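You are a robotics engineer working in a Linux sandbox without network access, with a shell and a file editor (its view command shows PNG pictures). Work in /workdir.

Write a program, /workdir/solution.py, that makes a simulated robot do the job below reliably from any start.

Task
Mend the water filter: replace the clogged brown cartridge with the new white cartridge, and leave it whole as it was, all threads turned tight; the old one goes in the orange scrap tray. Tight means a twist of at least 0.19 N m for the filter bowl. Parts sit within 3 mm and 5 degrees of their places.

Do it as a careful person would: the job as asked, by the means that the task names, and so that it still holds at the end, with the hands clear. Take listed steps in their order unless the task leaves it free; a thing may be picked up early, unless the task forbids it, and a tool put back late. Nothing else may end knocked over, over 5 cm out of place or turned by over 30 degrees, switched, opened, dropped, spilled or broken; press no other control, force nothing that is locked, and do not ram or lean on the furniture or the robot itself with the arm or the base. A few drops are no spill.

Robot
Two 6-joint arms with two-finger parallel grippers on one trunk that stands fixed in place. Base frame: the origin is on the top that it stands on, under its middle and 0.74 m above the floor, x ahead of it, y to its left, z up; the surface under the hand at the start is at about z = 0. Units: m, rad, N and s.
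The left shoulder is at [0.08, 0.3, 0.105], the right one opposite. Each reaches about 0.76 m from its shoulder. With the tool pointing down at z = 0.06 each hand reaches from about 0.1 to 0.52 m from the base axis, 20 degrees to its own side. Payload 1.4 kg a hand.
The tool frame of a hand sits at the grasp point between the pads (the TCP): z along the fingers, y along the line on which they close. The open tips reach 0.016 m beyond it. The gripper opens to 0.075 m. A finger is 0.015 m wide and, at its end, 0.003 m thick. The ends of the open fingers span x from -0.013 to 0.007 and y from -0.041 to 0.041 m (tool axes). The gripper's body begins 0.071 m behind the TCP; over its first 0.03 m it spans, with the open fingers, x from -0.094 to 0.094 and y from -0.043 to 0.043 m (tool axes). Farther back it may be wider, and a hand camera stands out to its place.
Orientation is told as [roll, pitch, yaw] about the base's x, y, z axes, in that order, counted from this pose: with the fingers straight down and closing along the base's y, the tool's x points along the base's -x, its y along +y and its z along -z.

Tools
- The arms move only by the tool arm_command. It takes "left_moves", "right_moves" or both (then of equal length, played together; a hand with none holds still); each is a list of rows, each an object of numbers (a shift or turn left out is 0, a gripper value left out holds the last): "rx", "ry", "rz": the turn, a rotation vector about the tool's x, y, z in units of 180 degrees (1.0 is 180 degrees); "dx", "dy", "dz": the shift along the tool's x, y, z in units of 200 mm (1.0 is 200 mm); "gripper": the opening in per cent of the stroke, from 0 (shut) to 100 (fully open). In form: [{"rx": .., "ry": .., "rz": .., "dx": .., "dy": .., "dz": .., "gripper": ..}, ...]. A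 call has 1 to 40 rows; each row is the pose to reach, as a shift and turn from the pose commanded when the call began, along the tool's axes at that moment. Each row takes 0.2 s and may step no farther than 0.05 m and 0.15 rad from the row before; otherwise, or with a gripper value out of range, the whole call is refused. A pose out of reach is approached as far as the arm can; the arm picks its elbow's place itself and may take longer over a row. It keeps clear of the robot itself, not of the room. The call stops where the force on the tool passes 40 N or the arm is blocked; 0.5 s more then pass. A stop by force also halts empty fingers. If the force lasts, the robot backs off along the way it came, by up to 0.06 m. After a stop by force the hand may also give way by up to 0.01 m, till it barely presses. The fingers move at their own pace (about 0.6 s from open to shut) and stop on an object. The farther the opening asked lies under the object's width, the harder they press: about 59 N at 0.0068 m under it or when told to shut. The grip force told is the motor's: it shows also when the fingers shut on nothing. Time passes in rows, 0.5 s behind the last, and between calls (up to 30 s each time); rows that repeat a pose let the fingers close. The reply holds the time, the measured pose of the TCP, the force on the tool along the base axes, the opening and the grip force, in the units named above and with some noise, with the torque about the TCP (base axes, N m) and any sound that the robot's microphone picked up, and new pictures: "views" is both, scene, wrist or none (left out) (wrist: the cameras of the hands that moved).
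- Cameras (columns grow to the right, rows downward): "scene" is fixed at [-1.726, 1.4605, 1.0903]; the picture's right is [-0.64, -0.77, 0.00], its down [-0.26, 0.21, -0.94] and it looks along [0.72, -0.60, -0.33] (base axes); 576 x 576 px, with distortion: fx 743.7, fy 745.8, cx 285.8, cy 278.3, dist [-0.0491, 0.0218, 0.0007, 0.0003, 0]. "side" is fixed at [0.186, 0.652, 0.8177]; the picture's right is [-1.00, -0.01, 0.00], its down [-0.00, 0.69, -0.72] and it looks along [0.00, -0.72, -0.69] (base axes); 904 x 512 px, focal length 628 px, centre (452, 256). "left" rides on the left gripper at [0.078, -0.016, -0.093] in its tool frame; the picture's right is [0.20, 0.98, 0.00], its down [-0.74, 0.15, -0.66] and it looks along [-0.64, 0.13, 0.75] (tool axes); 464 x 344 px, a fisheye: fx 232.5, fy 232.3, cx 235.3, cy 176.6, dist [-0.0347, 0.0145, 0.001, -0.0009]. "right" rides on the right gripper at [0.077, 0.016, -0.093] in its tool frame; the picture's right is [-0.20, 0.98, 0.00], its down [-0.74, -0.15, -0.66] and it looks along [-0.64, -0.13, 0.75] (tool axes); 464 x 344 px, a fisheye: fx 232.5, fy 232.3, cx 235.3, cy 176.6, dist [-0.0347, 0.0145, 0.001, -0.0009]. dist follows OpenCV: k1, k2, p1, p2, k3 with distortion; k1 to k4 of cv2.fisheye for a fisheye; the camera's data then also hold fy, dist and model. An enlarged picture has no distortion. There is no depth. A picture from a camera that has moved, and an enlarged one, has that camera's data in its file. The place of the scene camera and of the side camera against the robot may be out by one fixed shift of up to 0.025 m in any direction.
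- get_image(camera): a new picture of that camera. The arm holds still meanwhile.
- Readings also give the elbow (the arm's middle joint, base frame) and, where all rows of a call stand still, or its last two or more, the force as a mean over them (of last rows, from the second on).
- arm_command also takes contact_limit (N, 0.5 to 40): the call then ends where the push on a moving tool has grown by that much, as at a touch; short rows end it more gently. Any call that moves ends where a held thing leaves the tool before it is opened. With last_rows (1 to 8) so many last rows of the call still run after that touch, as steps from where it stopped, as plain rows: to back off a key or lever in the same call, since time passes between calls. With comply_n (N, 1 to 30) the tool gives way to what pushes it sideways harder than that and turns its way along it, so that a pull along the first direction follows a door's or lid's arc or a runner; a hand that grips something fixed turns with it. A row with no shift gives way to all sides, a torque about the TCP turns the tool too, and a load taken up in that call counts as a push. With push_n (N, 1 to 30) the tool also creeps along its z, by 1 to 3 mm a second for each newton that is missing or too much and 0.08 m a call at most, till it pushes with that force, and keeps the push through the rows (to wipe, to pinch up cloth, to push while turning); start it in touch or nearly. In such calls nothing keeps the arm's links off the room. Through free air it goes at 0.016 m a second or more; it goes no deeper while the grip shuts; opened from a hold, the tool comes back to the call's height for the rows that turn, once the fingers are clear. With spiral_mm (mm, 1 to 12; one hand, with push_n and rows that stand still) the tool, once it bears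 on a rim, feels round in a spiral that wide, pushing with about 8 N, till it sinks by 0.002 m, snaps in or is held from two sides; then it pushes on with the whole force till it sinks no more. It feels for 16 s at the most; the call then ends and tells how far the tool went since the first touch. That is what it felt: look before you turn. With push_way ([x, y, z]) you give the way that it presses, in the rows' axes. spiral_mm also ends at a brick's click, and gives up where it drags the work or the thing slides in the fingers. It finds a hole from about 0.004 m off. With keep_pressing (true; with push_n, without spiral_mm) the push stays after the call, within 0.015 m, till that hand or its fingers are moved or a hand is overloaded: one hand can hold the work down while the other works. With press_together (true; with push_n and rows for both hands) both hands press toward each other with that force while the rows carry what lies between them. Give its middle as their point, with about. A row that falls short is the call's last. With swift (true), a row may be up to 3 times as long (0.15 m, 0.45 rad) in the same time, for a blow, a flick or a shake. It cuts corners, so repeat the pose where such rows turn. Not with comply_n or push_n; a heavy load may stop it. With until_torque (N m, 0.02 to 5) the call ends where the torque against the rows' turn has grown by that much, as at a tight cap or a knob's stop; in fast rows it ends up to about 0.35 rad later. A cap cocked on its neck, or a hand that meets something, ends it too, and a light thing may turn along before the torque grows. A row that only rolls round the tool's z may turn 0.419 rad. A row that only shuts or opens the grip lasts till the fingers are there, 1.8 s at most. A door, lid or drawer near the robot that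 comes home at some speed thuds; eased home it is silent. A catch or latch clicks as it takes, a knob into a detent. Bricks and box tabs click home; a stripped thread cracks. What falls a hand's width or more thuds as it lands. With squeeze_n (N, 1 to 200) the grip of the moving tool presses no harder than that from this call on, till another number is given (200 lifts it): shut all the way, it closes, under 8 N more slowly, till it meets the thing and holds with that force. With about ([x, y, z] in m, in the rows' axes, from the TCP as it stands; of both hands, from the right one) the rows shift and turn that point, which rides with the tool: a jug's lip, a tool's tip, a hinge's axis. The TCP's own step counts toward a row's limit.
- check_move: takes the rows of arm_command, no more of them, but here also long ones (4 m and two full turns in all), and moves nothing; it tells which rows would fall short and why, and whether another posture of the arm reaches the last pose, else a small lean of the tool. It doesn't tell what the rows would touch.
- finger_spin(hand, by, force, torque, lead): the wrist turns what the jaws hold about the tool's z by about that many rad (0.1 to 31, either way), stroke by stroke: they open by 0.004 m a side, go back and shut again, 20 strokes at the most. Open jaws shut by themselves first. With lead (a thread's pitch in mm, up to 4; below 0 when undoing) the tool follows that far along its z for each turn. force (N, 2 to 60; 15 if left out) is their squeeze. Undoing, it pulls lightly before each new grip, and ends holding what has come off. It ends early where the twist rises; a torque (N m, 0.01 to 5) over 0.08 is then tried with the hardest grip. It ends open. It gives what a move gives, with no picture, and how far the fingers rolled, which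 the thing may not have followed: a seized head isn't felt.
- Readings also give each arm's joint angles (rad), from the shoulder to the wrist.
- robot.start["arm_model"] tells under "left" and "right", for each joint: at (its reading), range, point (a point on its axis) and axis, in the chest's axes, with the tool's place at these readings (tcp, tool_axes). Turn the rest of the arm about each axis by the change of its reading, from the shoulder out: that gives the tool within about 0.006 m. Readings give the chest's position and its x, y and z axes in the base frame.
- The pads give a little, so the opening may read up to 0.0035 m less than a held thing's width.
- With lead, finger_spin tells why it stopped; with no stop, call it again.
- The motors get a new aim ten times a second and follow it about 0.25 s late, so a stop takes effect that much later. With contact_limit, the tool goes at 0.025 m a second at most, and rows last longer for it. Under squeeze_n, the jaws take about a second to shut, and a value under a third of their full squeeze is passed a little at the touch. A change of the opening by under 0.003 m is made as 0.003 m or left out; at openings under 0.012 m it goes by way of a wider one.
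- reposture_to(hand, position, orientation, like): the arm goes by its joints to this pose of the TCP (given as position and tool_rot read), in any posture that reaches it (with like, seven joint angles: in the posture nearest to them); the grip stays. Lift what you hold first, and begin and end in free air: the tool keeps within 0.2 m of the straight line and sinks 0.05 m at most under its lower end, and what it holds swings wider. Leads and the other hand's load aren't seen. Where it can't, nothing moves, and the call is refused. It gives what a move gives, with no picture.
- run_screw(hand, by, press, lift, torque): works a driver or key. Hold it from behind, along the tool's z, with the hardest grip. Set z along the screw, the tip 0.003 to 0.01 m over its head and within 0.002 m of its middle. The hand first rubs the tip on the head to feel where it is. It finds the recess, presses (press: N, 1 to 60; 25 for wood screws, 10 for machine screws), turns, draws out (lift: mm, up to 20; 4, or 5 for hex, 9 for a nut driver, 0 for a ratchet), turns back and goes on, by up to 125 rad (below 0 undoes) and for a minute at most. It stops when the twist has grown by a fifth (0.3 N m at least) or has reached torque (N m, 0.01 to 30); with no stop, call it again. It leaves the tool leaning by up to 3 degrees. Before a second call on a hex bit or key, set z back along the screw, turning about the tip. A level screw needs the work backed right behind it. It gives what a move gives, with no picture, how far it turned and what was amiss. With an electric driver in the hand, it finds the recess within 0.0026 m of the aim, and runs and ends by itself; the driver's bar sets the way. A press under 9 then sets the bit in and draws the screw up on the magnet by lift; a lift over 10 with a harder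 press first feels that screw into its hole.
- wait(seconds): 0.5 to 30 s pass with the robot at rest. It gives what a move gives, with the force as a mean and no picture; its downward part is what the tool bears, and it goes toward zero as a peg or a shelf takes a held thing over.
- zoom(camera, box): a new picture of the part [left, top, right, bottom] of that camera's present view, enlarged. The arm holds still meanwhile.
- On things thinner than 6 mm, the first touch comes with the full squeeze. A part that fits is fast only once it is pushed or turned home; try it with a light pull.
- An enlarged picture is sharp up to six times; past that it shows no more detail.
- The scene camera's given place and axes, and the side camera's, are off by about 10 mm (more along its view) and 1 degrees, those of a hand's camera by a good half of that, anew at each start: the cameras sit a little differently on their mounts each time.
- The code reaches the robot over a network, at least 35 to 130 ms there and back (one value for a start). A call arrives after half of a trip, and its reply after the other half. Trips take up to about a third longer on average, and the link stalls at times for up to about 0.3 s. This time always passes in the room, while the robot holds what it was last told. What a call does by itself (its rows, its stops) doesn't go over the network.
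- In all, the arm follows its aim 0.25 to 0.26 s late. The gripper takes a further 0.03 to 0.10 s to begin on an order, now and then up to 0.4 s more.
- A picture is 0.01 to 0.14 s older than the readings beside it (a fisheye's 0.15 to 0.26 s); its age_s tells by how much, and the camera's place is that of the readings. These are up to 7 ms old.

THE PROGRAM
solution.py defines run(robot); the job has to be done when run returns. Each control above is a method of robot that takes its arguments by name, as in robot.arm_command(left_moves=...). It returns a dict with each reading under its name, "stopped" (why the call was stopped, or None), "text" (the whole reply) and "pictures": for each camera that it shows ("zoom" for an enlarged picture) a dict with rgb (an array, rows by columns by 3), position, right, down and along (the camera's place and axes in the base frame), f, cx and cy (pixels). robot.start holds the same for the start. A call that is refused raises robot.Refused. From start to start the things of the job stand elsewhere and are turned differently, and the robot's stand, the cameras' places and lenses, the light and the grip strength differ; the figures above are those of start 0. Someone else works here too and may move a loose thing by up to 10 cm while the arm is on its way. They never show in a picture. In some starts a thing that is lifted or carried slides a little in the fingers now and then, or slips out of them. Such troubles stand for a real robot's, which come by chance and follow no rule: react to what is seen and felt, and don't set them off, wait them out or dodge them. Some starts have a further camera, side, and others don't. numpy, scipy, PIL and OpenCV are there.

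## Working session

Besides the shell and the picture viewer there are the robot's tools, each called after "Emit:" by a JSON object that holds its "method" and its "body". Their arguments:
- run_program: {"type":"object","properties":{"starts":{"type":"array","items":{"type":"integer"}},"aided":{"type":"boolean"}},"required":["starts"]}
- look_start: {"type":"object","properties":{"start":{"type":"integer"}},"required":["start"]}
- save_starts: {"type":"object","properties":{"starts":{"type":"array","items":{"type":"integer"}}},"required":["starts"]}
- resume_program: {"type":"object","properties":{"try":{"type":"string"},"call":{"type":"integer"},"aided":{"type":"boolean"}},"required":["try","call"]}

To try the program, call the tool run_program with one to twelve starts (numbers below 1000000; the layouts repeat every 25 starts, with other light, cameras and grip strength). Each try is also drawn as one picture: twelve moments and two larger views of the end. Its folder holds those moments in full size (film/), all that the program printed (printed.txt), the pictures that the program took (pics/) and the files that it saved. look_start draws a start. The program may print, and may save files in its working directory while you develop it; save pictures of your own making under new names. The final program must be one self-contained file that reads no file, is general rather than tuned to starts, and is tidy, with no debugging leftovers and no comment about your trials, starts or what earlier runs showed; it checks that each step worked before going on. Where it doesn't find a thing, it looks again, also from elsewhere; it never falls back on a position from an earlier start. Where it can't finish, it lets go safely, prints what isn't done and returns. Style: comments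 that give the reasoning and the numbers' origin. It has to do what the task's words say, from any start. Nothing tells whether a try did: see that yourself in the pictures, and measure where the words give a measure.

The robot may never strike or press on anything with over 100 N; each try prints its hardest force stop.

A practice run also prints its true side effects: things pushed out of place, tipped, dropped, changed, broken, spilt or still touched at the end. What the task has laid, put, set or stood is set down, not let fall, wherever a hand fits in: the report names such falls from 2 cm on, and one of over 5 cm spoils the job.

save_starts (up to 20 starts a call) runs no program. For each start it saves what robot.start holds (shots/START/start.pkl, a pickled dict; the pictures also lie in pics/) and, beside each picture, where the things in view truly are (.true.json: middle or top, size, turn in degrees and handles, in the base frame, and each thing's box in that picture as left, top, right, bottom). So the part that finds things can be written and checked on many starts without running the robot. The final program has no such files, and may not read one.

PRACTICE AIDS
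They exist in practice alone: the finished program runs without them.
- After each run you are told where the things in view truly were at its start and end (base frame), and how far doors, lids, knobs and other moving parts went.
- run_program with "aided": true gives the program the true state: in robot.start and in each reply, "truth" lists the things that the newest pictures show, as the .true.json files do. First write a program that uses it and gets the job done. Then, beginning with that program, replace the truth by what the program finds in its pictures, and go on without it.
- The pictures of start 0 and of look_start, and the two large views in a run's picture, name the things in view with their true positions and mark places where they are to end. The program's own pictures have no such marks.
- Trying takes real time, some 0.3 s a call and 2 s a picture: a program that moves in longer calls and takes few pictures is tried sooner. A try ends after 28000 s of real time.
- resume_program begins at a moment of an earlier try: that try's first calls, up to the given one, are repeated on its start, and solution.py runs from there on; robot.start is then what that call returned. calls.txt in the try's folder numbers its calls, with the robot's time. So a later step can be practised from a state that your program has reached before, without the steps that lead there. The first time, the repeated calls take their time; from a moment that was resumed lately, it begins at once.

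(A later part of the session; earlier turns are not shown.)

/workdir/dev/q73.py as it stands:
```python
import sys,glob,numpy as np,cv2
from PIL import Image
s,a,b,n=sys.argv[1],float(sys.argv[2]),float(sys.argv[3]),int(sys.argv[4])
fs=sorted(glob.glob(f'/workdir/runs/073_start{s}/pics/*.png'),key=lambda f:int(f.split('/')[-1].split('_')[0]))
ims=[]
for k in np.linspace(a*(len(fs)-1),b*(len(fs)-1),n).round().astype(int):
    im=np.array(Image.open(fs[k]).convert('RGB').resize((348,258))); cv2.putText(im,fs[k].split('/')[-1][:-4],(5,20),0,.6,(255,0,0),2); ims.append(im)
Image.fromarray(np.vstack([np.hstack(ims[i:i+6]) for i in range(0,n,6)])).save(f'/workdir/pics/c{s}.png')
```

View /workdir/pics/c425.png

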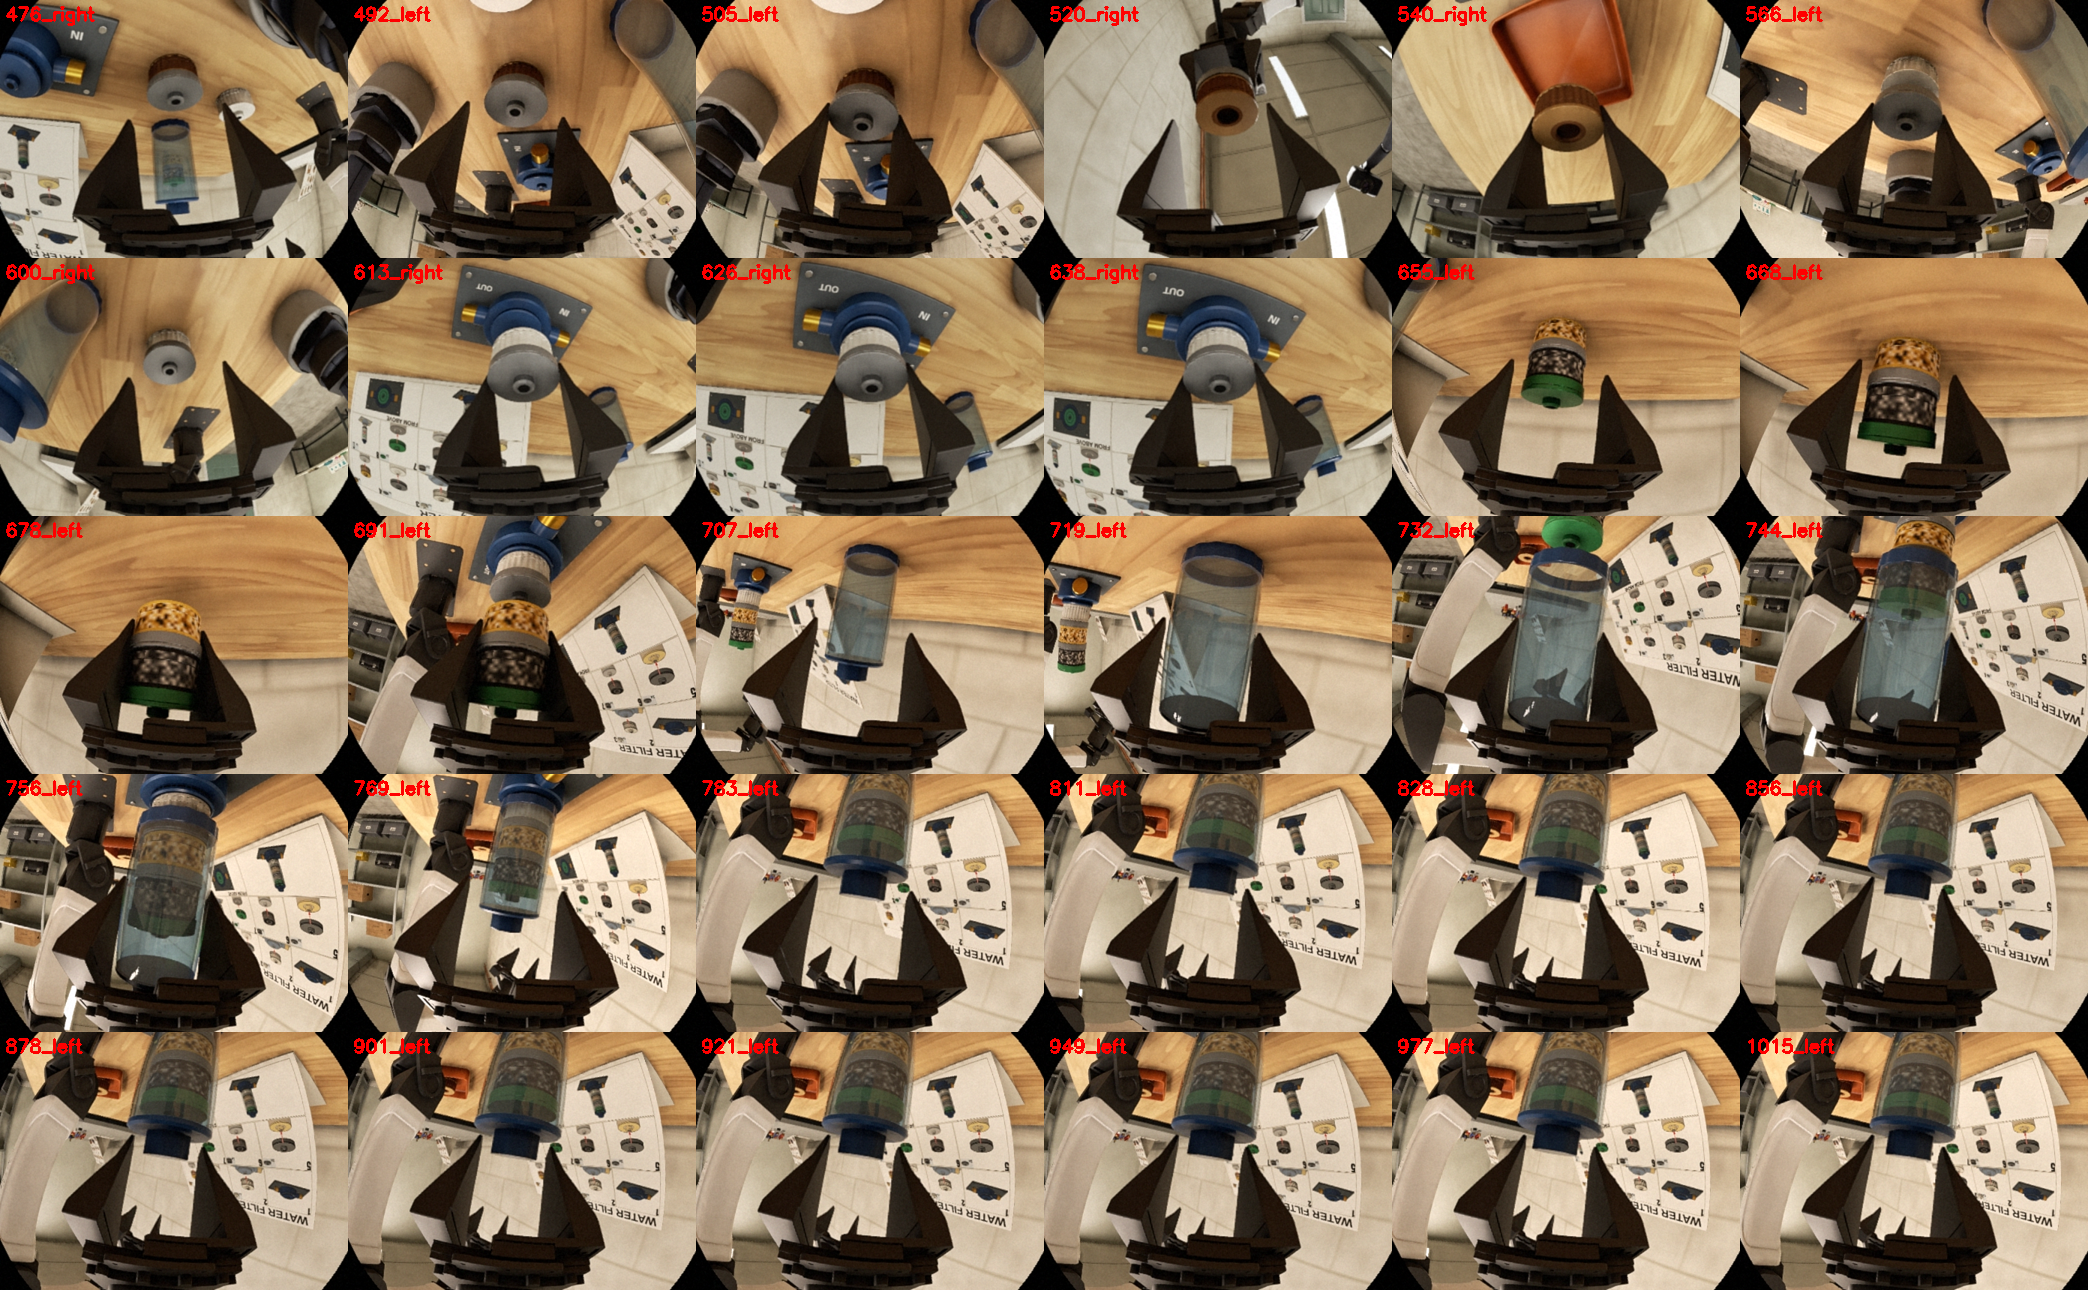

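View /workdir/pics/c424.png

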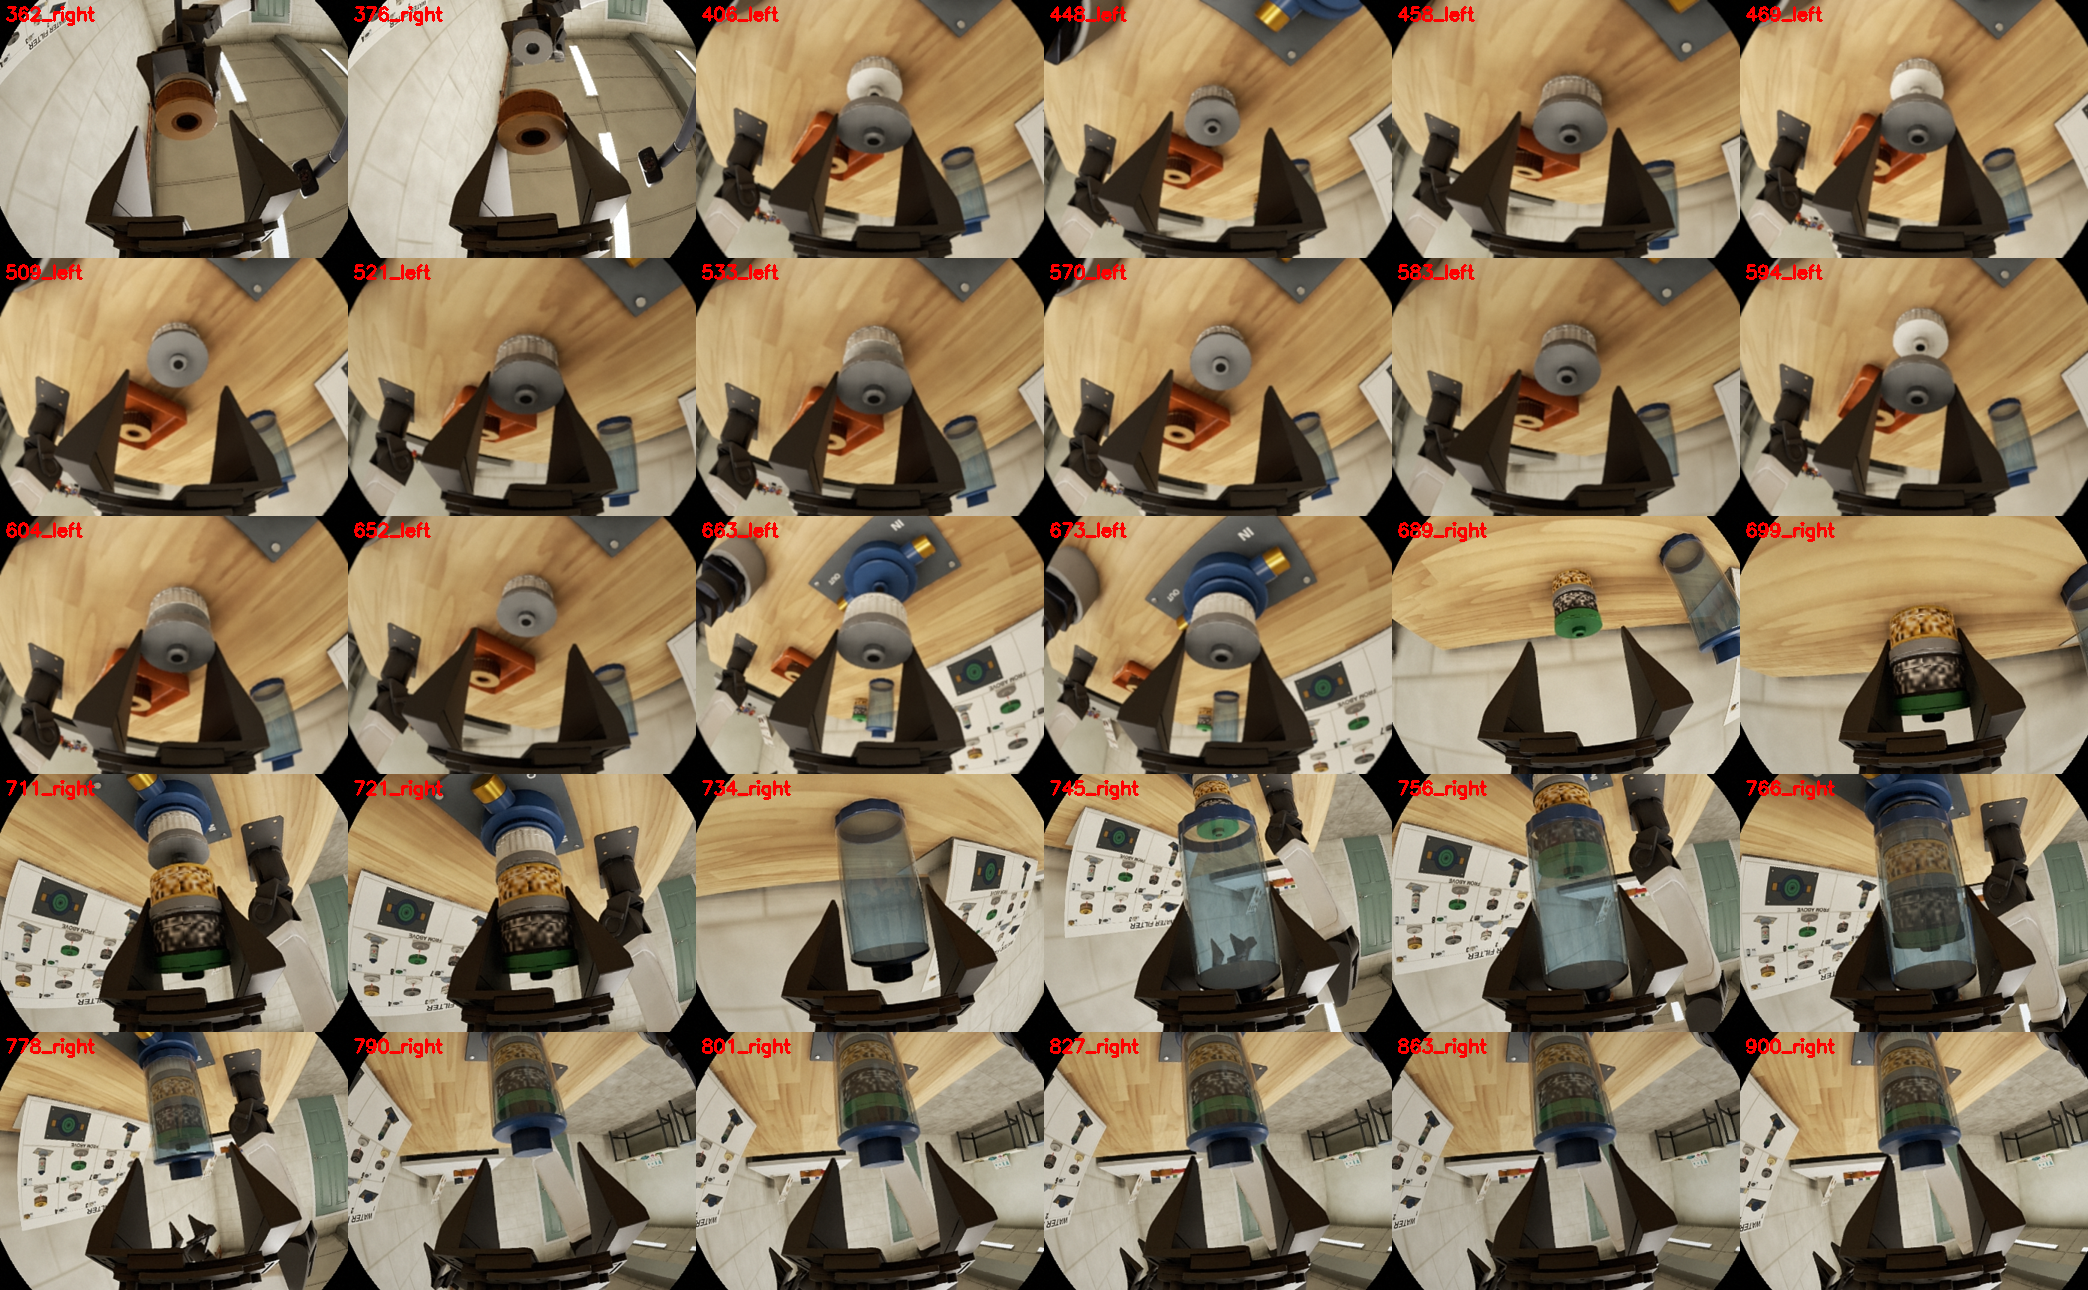

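View /workdir/pics/c431.png

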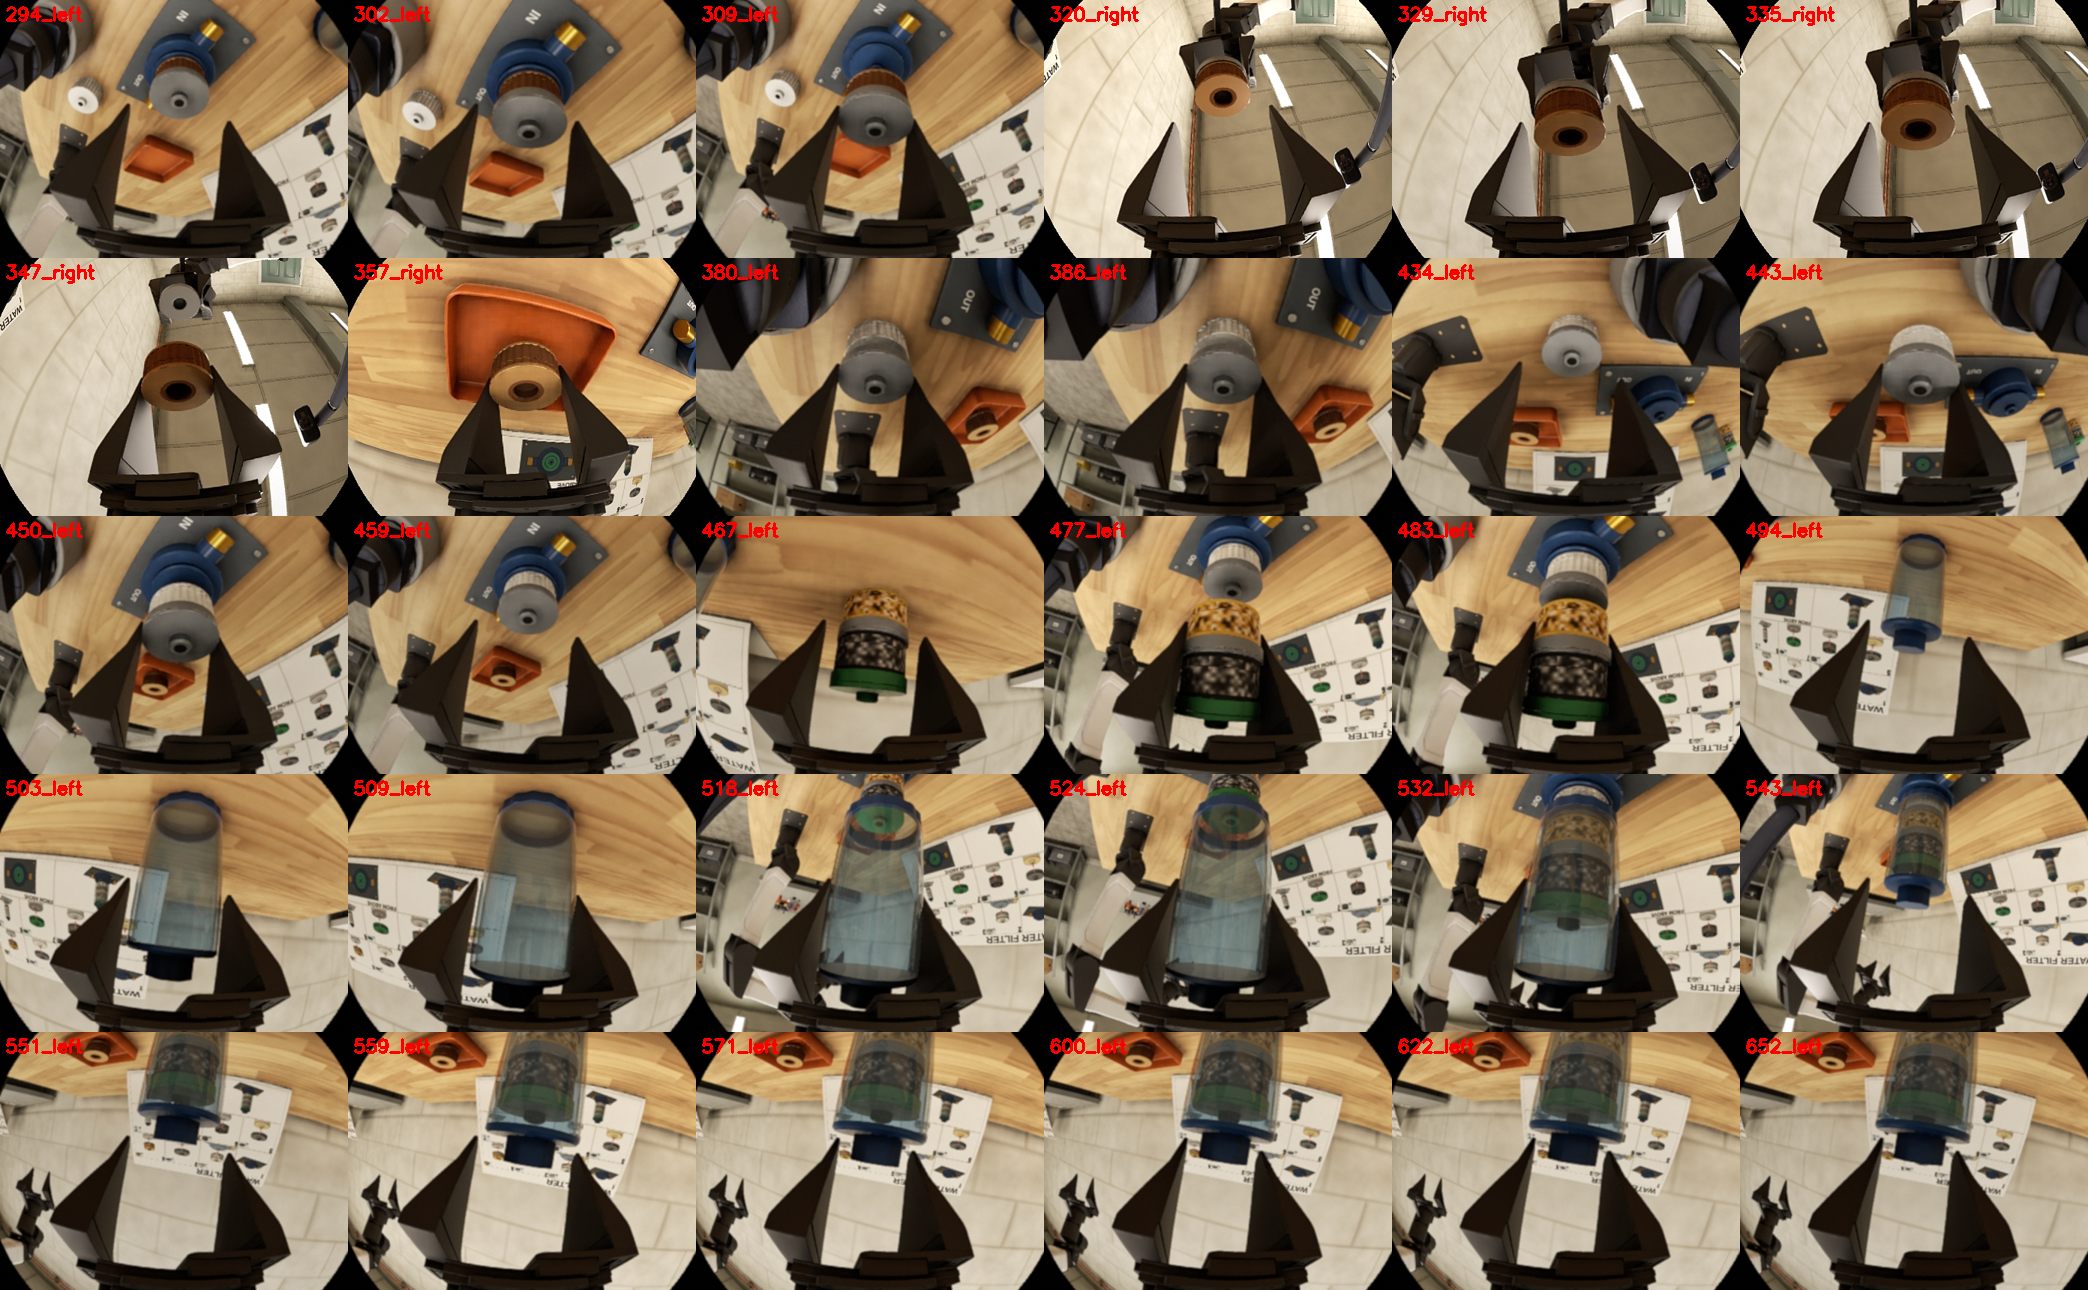

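```bash
cd /workdir; python3 dev/q73.py 432 0.6 0.92 36; grep -n -i -E "start [0-9]|run [0-9]|trial|debug|TODO|truth|open\(|pickle|earlier|tried" solution.py; grep -n "print(" solution.py; sed -n 1,30p solution.py
```

```text
688:                trials = rng.normal(size=(4000, size)) * scale
693:                    at = np.rint(trials @ slopes.T).astype(int).clip(-reach - 1, reach + 1) + reach + 1
694:                    score = ridge[each, at] @ weights / weights.sum() - 0.015 * ((trials + moved)**2).sum(1)
695:                    best = trials[np.argsort(-score)[:40]]
697:                    trials = np.vstack([best, np.repeat(best, 25, 0) + jitter])
717:        """Drums also fit, less well, about 0.02 from their place. So a middling match is tried from all round."""
1037:    # Colours only hint at which way a pile fell, so for that each sixth of the circle is tried.
1122:    for failed in arm.failed:  # what went wrong is tried again only if nothing else is left
1999:                print(f"Planning anew: {trouble}.")
2004:                print(f"Trying again: {trouble}.")
2018:                print(f"The {arm.side} hand isn't clear yet: {trouble}.")
2033:        print(f"The filter is whole and tight. The brown cartridge {brown} the tray.")
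2035:        print(f"Not done, since {trouble}: {job.undone()}.")
"""Mend the water filter: swap the clogged brown cartridge for the white one.

From the bottom up the filter is: a base bolted to the table, the brown
cartridge, a mesh, the resin cartridge, a mesh, the carbon cartridge, the green
strainer, and over them all the screwed-on bowl. Each part has a spigot on top
and a socket below. A cartridge sits loose on its spigot; the meshes and the
strainer are push fits, so each comes up with the cartridge under it.

The arms' readings are a centimetre out, and the spigots allow about 2 mm. So
the readings only steer short moves: before every grasp and every fit the hand's
own camera measures the parts against the fingers and against each other.

Units are m, rad and N. A pose is a pair (position, rotation matrix).
"""
import itertools
from collections import namedtuple

import cv2
import numpy as np
from scipy.sparse.csgraph import dijkstra
from scipy.spatial import ConvexHull
from scipy.spatial.distance import cdist
from scipy.spatial.transform import Rotation


class Trouble(Exception):
    """A step did not work out."""


class Blocked(Trouble):
```

View /workdir/pics/c432.png

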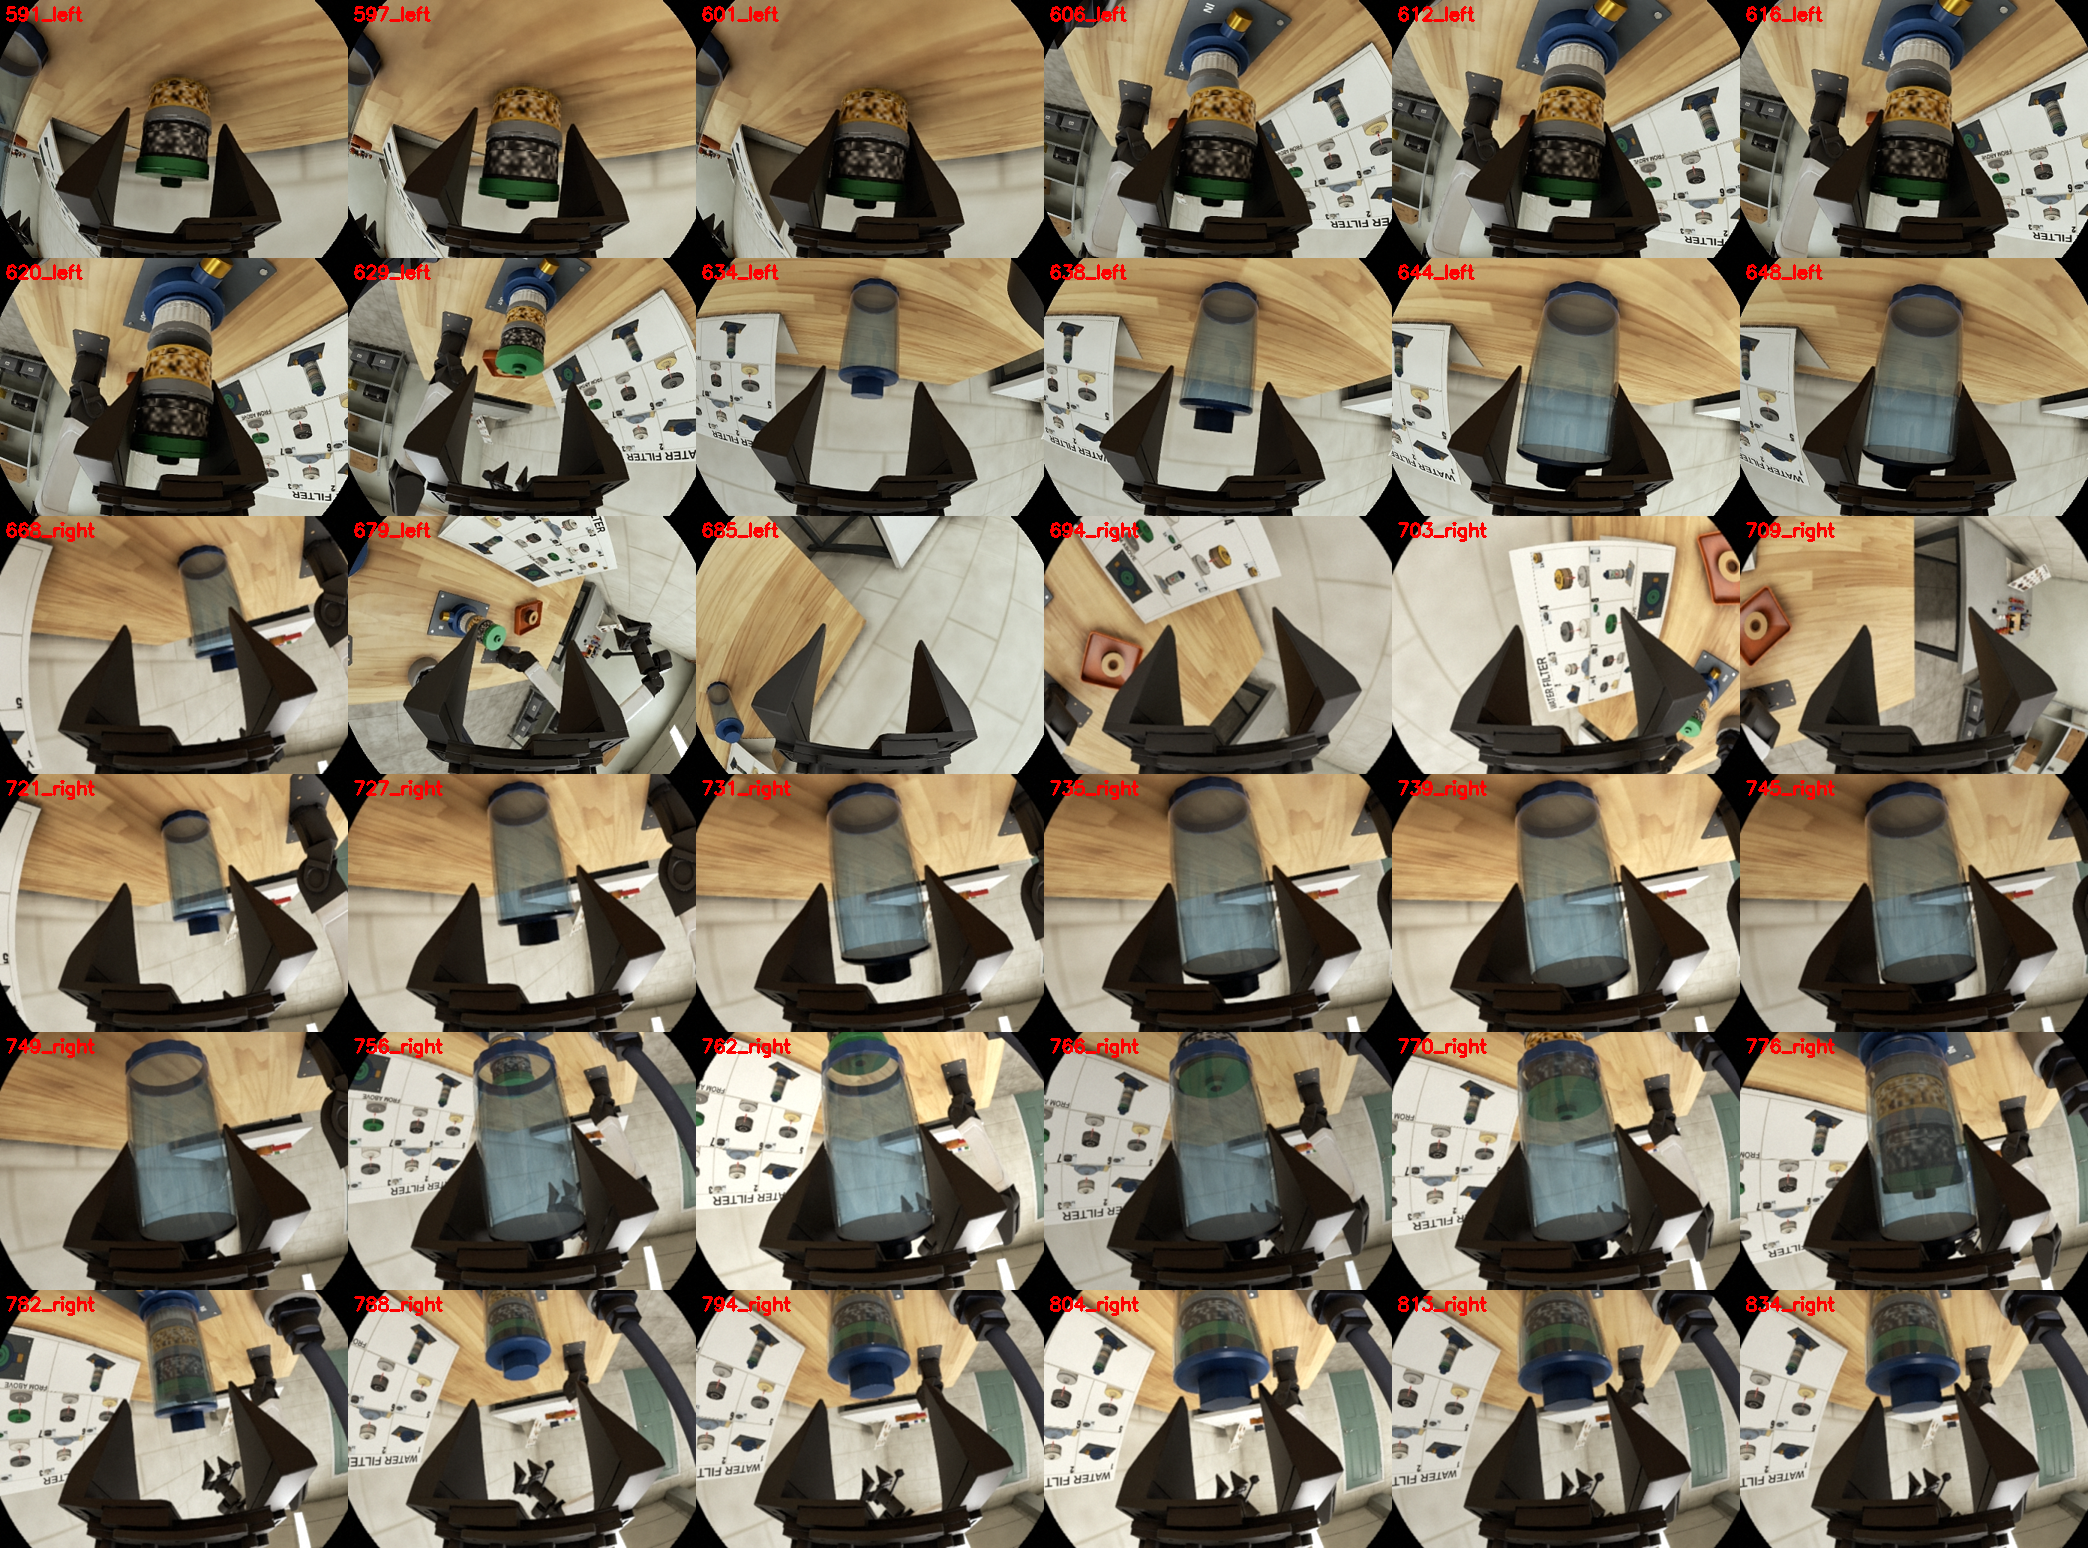

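```bash
cd /workdir; timeout 200 python3 dev/q40.py > /tmp/q40.txt; tail -4 /tmp/q40.txt; awk '{for(i=1;i<=NF;i++) if($i=="end" && $(i+1)>=2.2) print}' /tmp/q40.txt | cut -c1-200; wc -l /tmp/q40.txt; sed -n 330,500p src/p8.py
```

```text
0 {-1.0: 2, 0.0: 33, 2.2: 6}
1 {1.0: 10, 1.4: 19, 2.0: 5, 2.2: 7}
2 {0.0: 1, 1.0: 18, 1.4: 11, 2.0: 3, 2.2: 7, 3.2: 1}
3 {0.0: 1, 1.0: 18, 1.4: 11, 2.0: 3, 2.2: 7, 3.2: 1}
050_start246 start 0.0 pre 1.4 on 2.2 end 2.2 |  1, 0  1, 1  1, 1  1, 1  1, 1  1, 1 |  0, 0  0, 0  1, 1  1, 1  2, 1  2, 1
050_start248 start 0.0 pre 2.2 on 2.2 end 2.2 |  0, 1 -1, 0 -1, 1 -1, 1 -1, 2 -1, 2 |  0,-1 -1,-1 -1,-2 -1,-2 -1,-1 -1,-1
054_start301 start 0.0 pre 1.4 on 2.2 end 2.2 |  0,-1  0,-1  0,-1  0,-1  0,-1  1,-1 | -1,-1 -1,-1 -1,-2 -1,-2 -1,-2 -1,-2
054_start326 start 0.0 pre 1.0 on 2.2 end 2.2 |  0,-1  0,-1  0,-1  0,-1  0,-1  0,-1 |  0,-1 -1,-1 -1,-1 -1,-1 -2,-1 -2,-1
055_start280 start 0.0 pre 2.2 on 2.2 end 2.2 |  1, 0  1, 1  1, 0  1, 0  2, 1  2, 1 |  0,-1  1, 0  1,-1  1,-1  2,-1  2,-1
062_start344 start 2.2 pre 1.4 on 2.2 end 2.2 |  0, 1  0, 0 -1, 1  0, 0 -1, 1 -1, 1 |  0, 1  0, 0  0, 1  0, 0 -1, 1 -1, 2
062_start345 start 2.2 pre 2.0 on 2.2 end 2.2 |  0,-1  1, 0  1, 0  2, 0  1, 0  1, 0 |  0,-1  1,-1  1,-1  1,-2  1,-2  1,-1
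062_start347 start 2.2 pre 1.4 on 3.2 end 3.2 |  0, 1  0, 0  1, 1  1, 0  1, 1  1, 1 |  0,-1  1,-1  0,-1  1,-2  1,-3  1,-2
45 /tmp/q40.txt
        """Works the knob like a ratchet, counter-clockwise (way 1) or clockwise (-1).

        Each time that the knob is freshly gripped, yields the arm, the filter as seen and the angle to turn by.
        """
        arm, hold, yaw, angle = ratchet(self.arms, self.filter)
        seen = self.approach(arm, self.filter, self.filter.level(BOWL), hold, yaw + angle * (way < 0), 0.06)
        R, self.drift = arm.aim[1], np.zeros(3)
        while True:
            self.clasp(arm, KNOB, SQUEEZE)
            start, loose = arm.aim, self.filter.loose
            yield arm, seen, way * angle
            arm.play([arm.pose])
            arm.grip(KNOB + 0.02)
            axis = seen[1][:, 2]
            start = shifted(start, (self.filter.loose - loose) * axis)
            back = arc(arm.aim, seen, rotvec(start[1] @ arm.aim[1].T) @ axis, 0.12)
            # The way back is 0.004 higher, or the open tips would drag the cap along.
            arm.play([shifted(pose, 0.004 * axis) for pose in bent(back, start[0] - back[-1][0])] + [start])
            arm.way_out = backed(start, 0.06)
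            slot = raised(inverse(grasp(hold, 0)), -self.filter.level(BOWL))
            seen = self.sight(arm, self.filter, seen)
            seen = self.steer(arm, self.filter, seen, lambda at: mated(slot, at, R), 0.003)

    def turn(self, arm, seen, angle, step, **options):
        """One stroke, along the thread. Returns whether it was stopped, and how far it went.

        Where the knob pulls the hand off its arc, the next stroke allows for that: a strained thread binds.
        """
        R, strain, axis = arm.pose[1], arm.pose[0] - arm.aim[0], seen[1][:, 2]
        poses = bent(arc(arm.aim, seen, angle, step), PITCH * angle / (2 * np.pi) * axis + self.drift)
        stopped = arm.play(poses[1:], **options)
        if not stopped:
            self.drift = (self.drift + 0.7 * (arm.pose[0] - arm.aim[0] - strain)).clip(-0.008, 0.008)
        turned = rotvec(arm.pose[1] @ R.T) @ axis
        self.filter.loose = np.clip(self.filter.loose + PITCH * turned / (2 * np.pi), 0, THREAD)
        arm.way_out = backed(arm.pose, 0.06)
        return stopped, abs(turned)

    def lifts(self, arm, seen):
        """A light pull: a bowl in its thread rises by under 0.003, a free one by nearly all of it."""
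        arm.play([arm.pose])
        start, axis = arm.pose, seen[1][:, 2]
        arm.play(arm.line(shifted(start, 0.007 * axis), 0.004))
        rise = (arm.pose[0] - start[0]) @ axis
        arm.nudge(shifted(start, -0.0015 * axis), 0.004)  # right back down, so that it doesn't drop when let go
        return rise > 0.0035

    def unscrew(self):
        total, free = 0.0, 0
        for arm, seen, angle in self.strokes(1):
            total += self.turn(arm, seen, angle, 0.12)[1]
            free = free + 1 if self.filter.loose > 0.85 * THREAD and self.lifts(arm, seen) else 0
            if free == 2:
                break
            if total > 12 * np.pi:
                raise Trouble("the bowl doesn't come off its thread")
        self.screwed = False
        self.withdraw(arm)

    def twist(self, arm, seen):
        """Winds up the wrist in small steps. Returns the greatest twist that the bowl stands still against."""
        greatest = 0.0
        for _ in range(10):
            arm.play(arc(arm.aim, seen, -2 * DEG, 1)[-1:] * 3)
            greatest = max(greatest, (arm.torque + np.cross(arm.pose[0] - seen[0], arm.force)) @ seen[1][:, 2])
            if greatest > TIGHT:
                break
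        return greatest

    def tighten(self):
        self.screwed, total = True, 0.0
        for arm, seen, angle in self.strokes(-1):
            arm.play([shifted(arm.aim, -0.002 * seen[1][:, 2])])  # a light push starts the thread
            stopped, turned = self.turn(arm, seen, angle, 0.06, until_torque=0.3)
            total += turned
            if stopped and turned < 20 * DEG and self.twist(arm, seen) > TIGHT:
                break
            if total > 12 * np.pi:
                raise Trouble("the bowl doesn't come tight")
        self.withdraw(arm)
        if self.filter.loose > THREAD / 2:
            self.unscrew()
            raise Trouble("the bowl binds before the end of its thread")

    # ----------------------------------------------------------- mishaps

    def recover(self):
        """After a failed step: takes the hands out of their work, and notes what they have lost."""
        for arm in sorted(self.arms, key=lambda arm: bool(arm.held)):
            if arm.held and arm.misses(arm.held):
                self.lose(arm)
            elif arm.way_out and arm.held:
                arm.back_out()
            elif arm.way_out:
                self.withdraw(arm)

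    def lose(self, arm):
        """The load has slipped out. It is astray, unless a picture shows it on the pile that it was just over."""
        lost, arm.held, foot = arm.held, None, compose(arm.pose, arm.held.pose)[0]
        under = [pile for pile in self.piles if norm((foot - seat_on(pile, lost.parts)) * [1, 1, 0.15]) < 0.04]
        self.mislay(lost, foot)
        arm.way_out = backed(arm.pose, 0.06 if under or arm.way_out else 0)
        self.withdraw(arm)
        for pile in under[:1]:
            view, both = self.look(arm, pile), Pile(pile.parts + lost.parts, pile.pose)
            if evidence(first_sight(view, both)) > evidence(first_sight(view, pile)):
                self.forget(lost)
                pile.parts += lost.parts
                self.place(pile, pile.pose)

    def work(self):
        """Goes from step to step. A thing that has moved calls for a new plan; a failure also for a new way."""
        for _ in range(MAX_STEPS):
            try:
                self.recover()
                while self.astray:
                    self.seek(min(self.astray, key=lambda thing: thing.name))
                if self.step():
                    return
                self.failures = self.replans = 0
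            except Moved as trouble:
                self.replans += 1
                if self.replans > MAX_REPLANS:
                    raise
                print(f"Planning anew: {trouble}.")
            except (Trouble, self.robot.Refused) as trouble:
                self.failures += 1
                if self.failures > MAX_FAILURES:
                    raise
                print(f"Trying again: {trouble}.")
                for arm in self.arms:
                    arm.failed.append(arm.joints(arm.pose))
        raise Trouble("the job takes too many steps")

    def clear_hands(self):
        """Sets down whatever is still held, and takes the hands away."""
        for arm in self.arms * 3:
            try:
                self.recover()
                if arm.held:
                    self.set_aside(arm)
                self.rest(arm)
            except (Trouble, self.robot.Refused) as trouble:
                print(f"The {arm.side} hand isn't clear yet: {trouble}.")

    def undone(self):
        at_hand = [part for pile in self.piles + [arm.held for arm in self.arms if arm.held] for part in pile.parts]
        missing = [part.name for part in MENDED if part not in self.filter.parts]
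        state = f"the filter lacks the {', '.join(missing)}" if missing else "the bowl isn't tight"
        return state + "; the brown cartridge isn't in the tray" * (BROWN in at_hand)


def run(robot):
    job = Job(robot)
    try:
        job.survey()
        job.work()
        brown = "slipped out and wasn't seen again, so it may not be in" if job.vanished else "is in"
        print(f"The filter is whole and tight. The brown cartridge {brown} the tray.")
    except (Trouble, robot.Refused) as trouble:
        print(f"Not done, since {trouble}: {job.undone()}.")
    job.clear_hands()
```

```bash
cd /workdir; grep -n "^TIGHT\|TIGHT =" solution.py; md5sum solution.py runs/073_start433/solution.py; cat runs/073_start*/printed.txt | sort | uniq -c
```

```text
1221:TIGHT = 0.42
4f223910abeabfa3c5314ede32d4fae0  solution.py
4f223910abeabfa3c5314ede32d4fae0  runs/073_start433/solution.py
      1 Planning anew: the bowl isn't in sight.
      2 Planning anew: the filter stands 0.026 m from where it was seen.
      1 Planning anew: the filter stands 0.031 m from where it was seen.
      1 Planning anew: the filter was lost from sight.
      1 Planning anew: the white cartridge stands 0.015 m from where it was seen.
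      2 Planning anew: the white cartridge stands 0.026 m from where it was seen.
     12 The filter is whole and tight. The brown cartridge is in the tray.
      1 Trying again: the bowl didn't come up.
```

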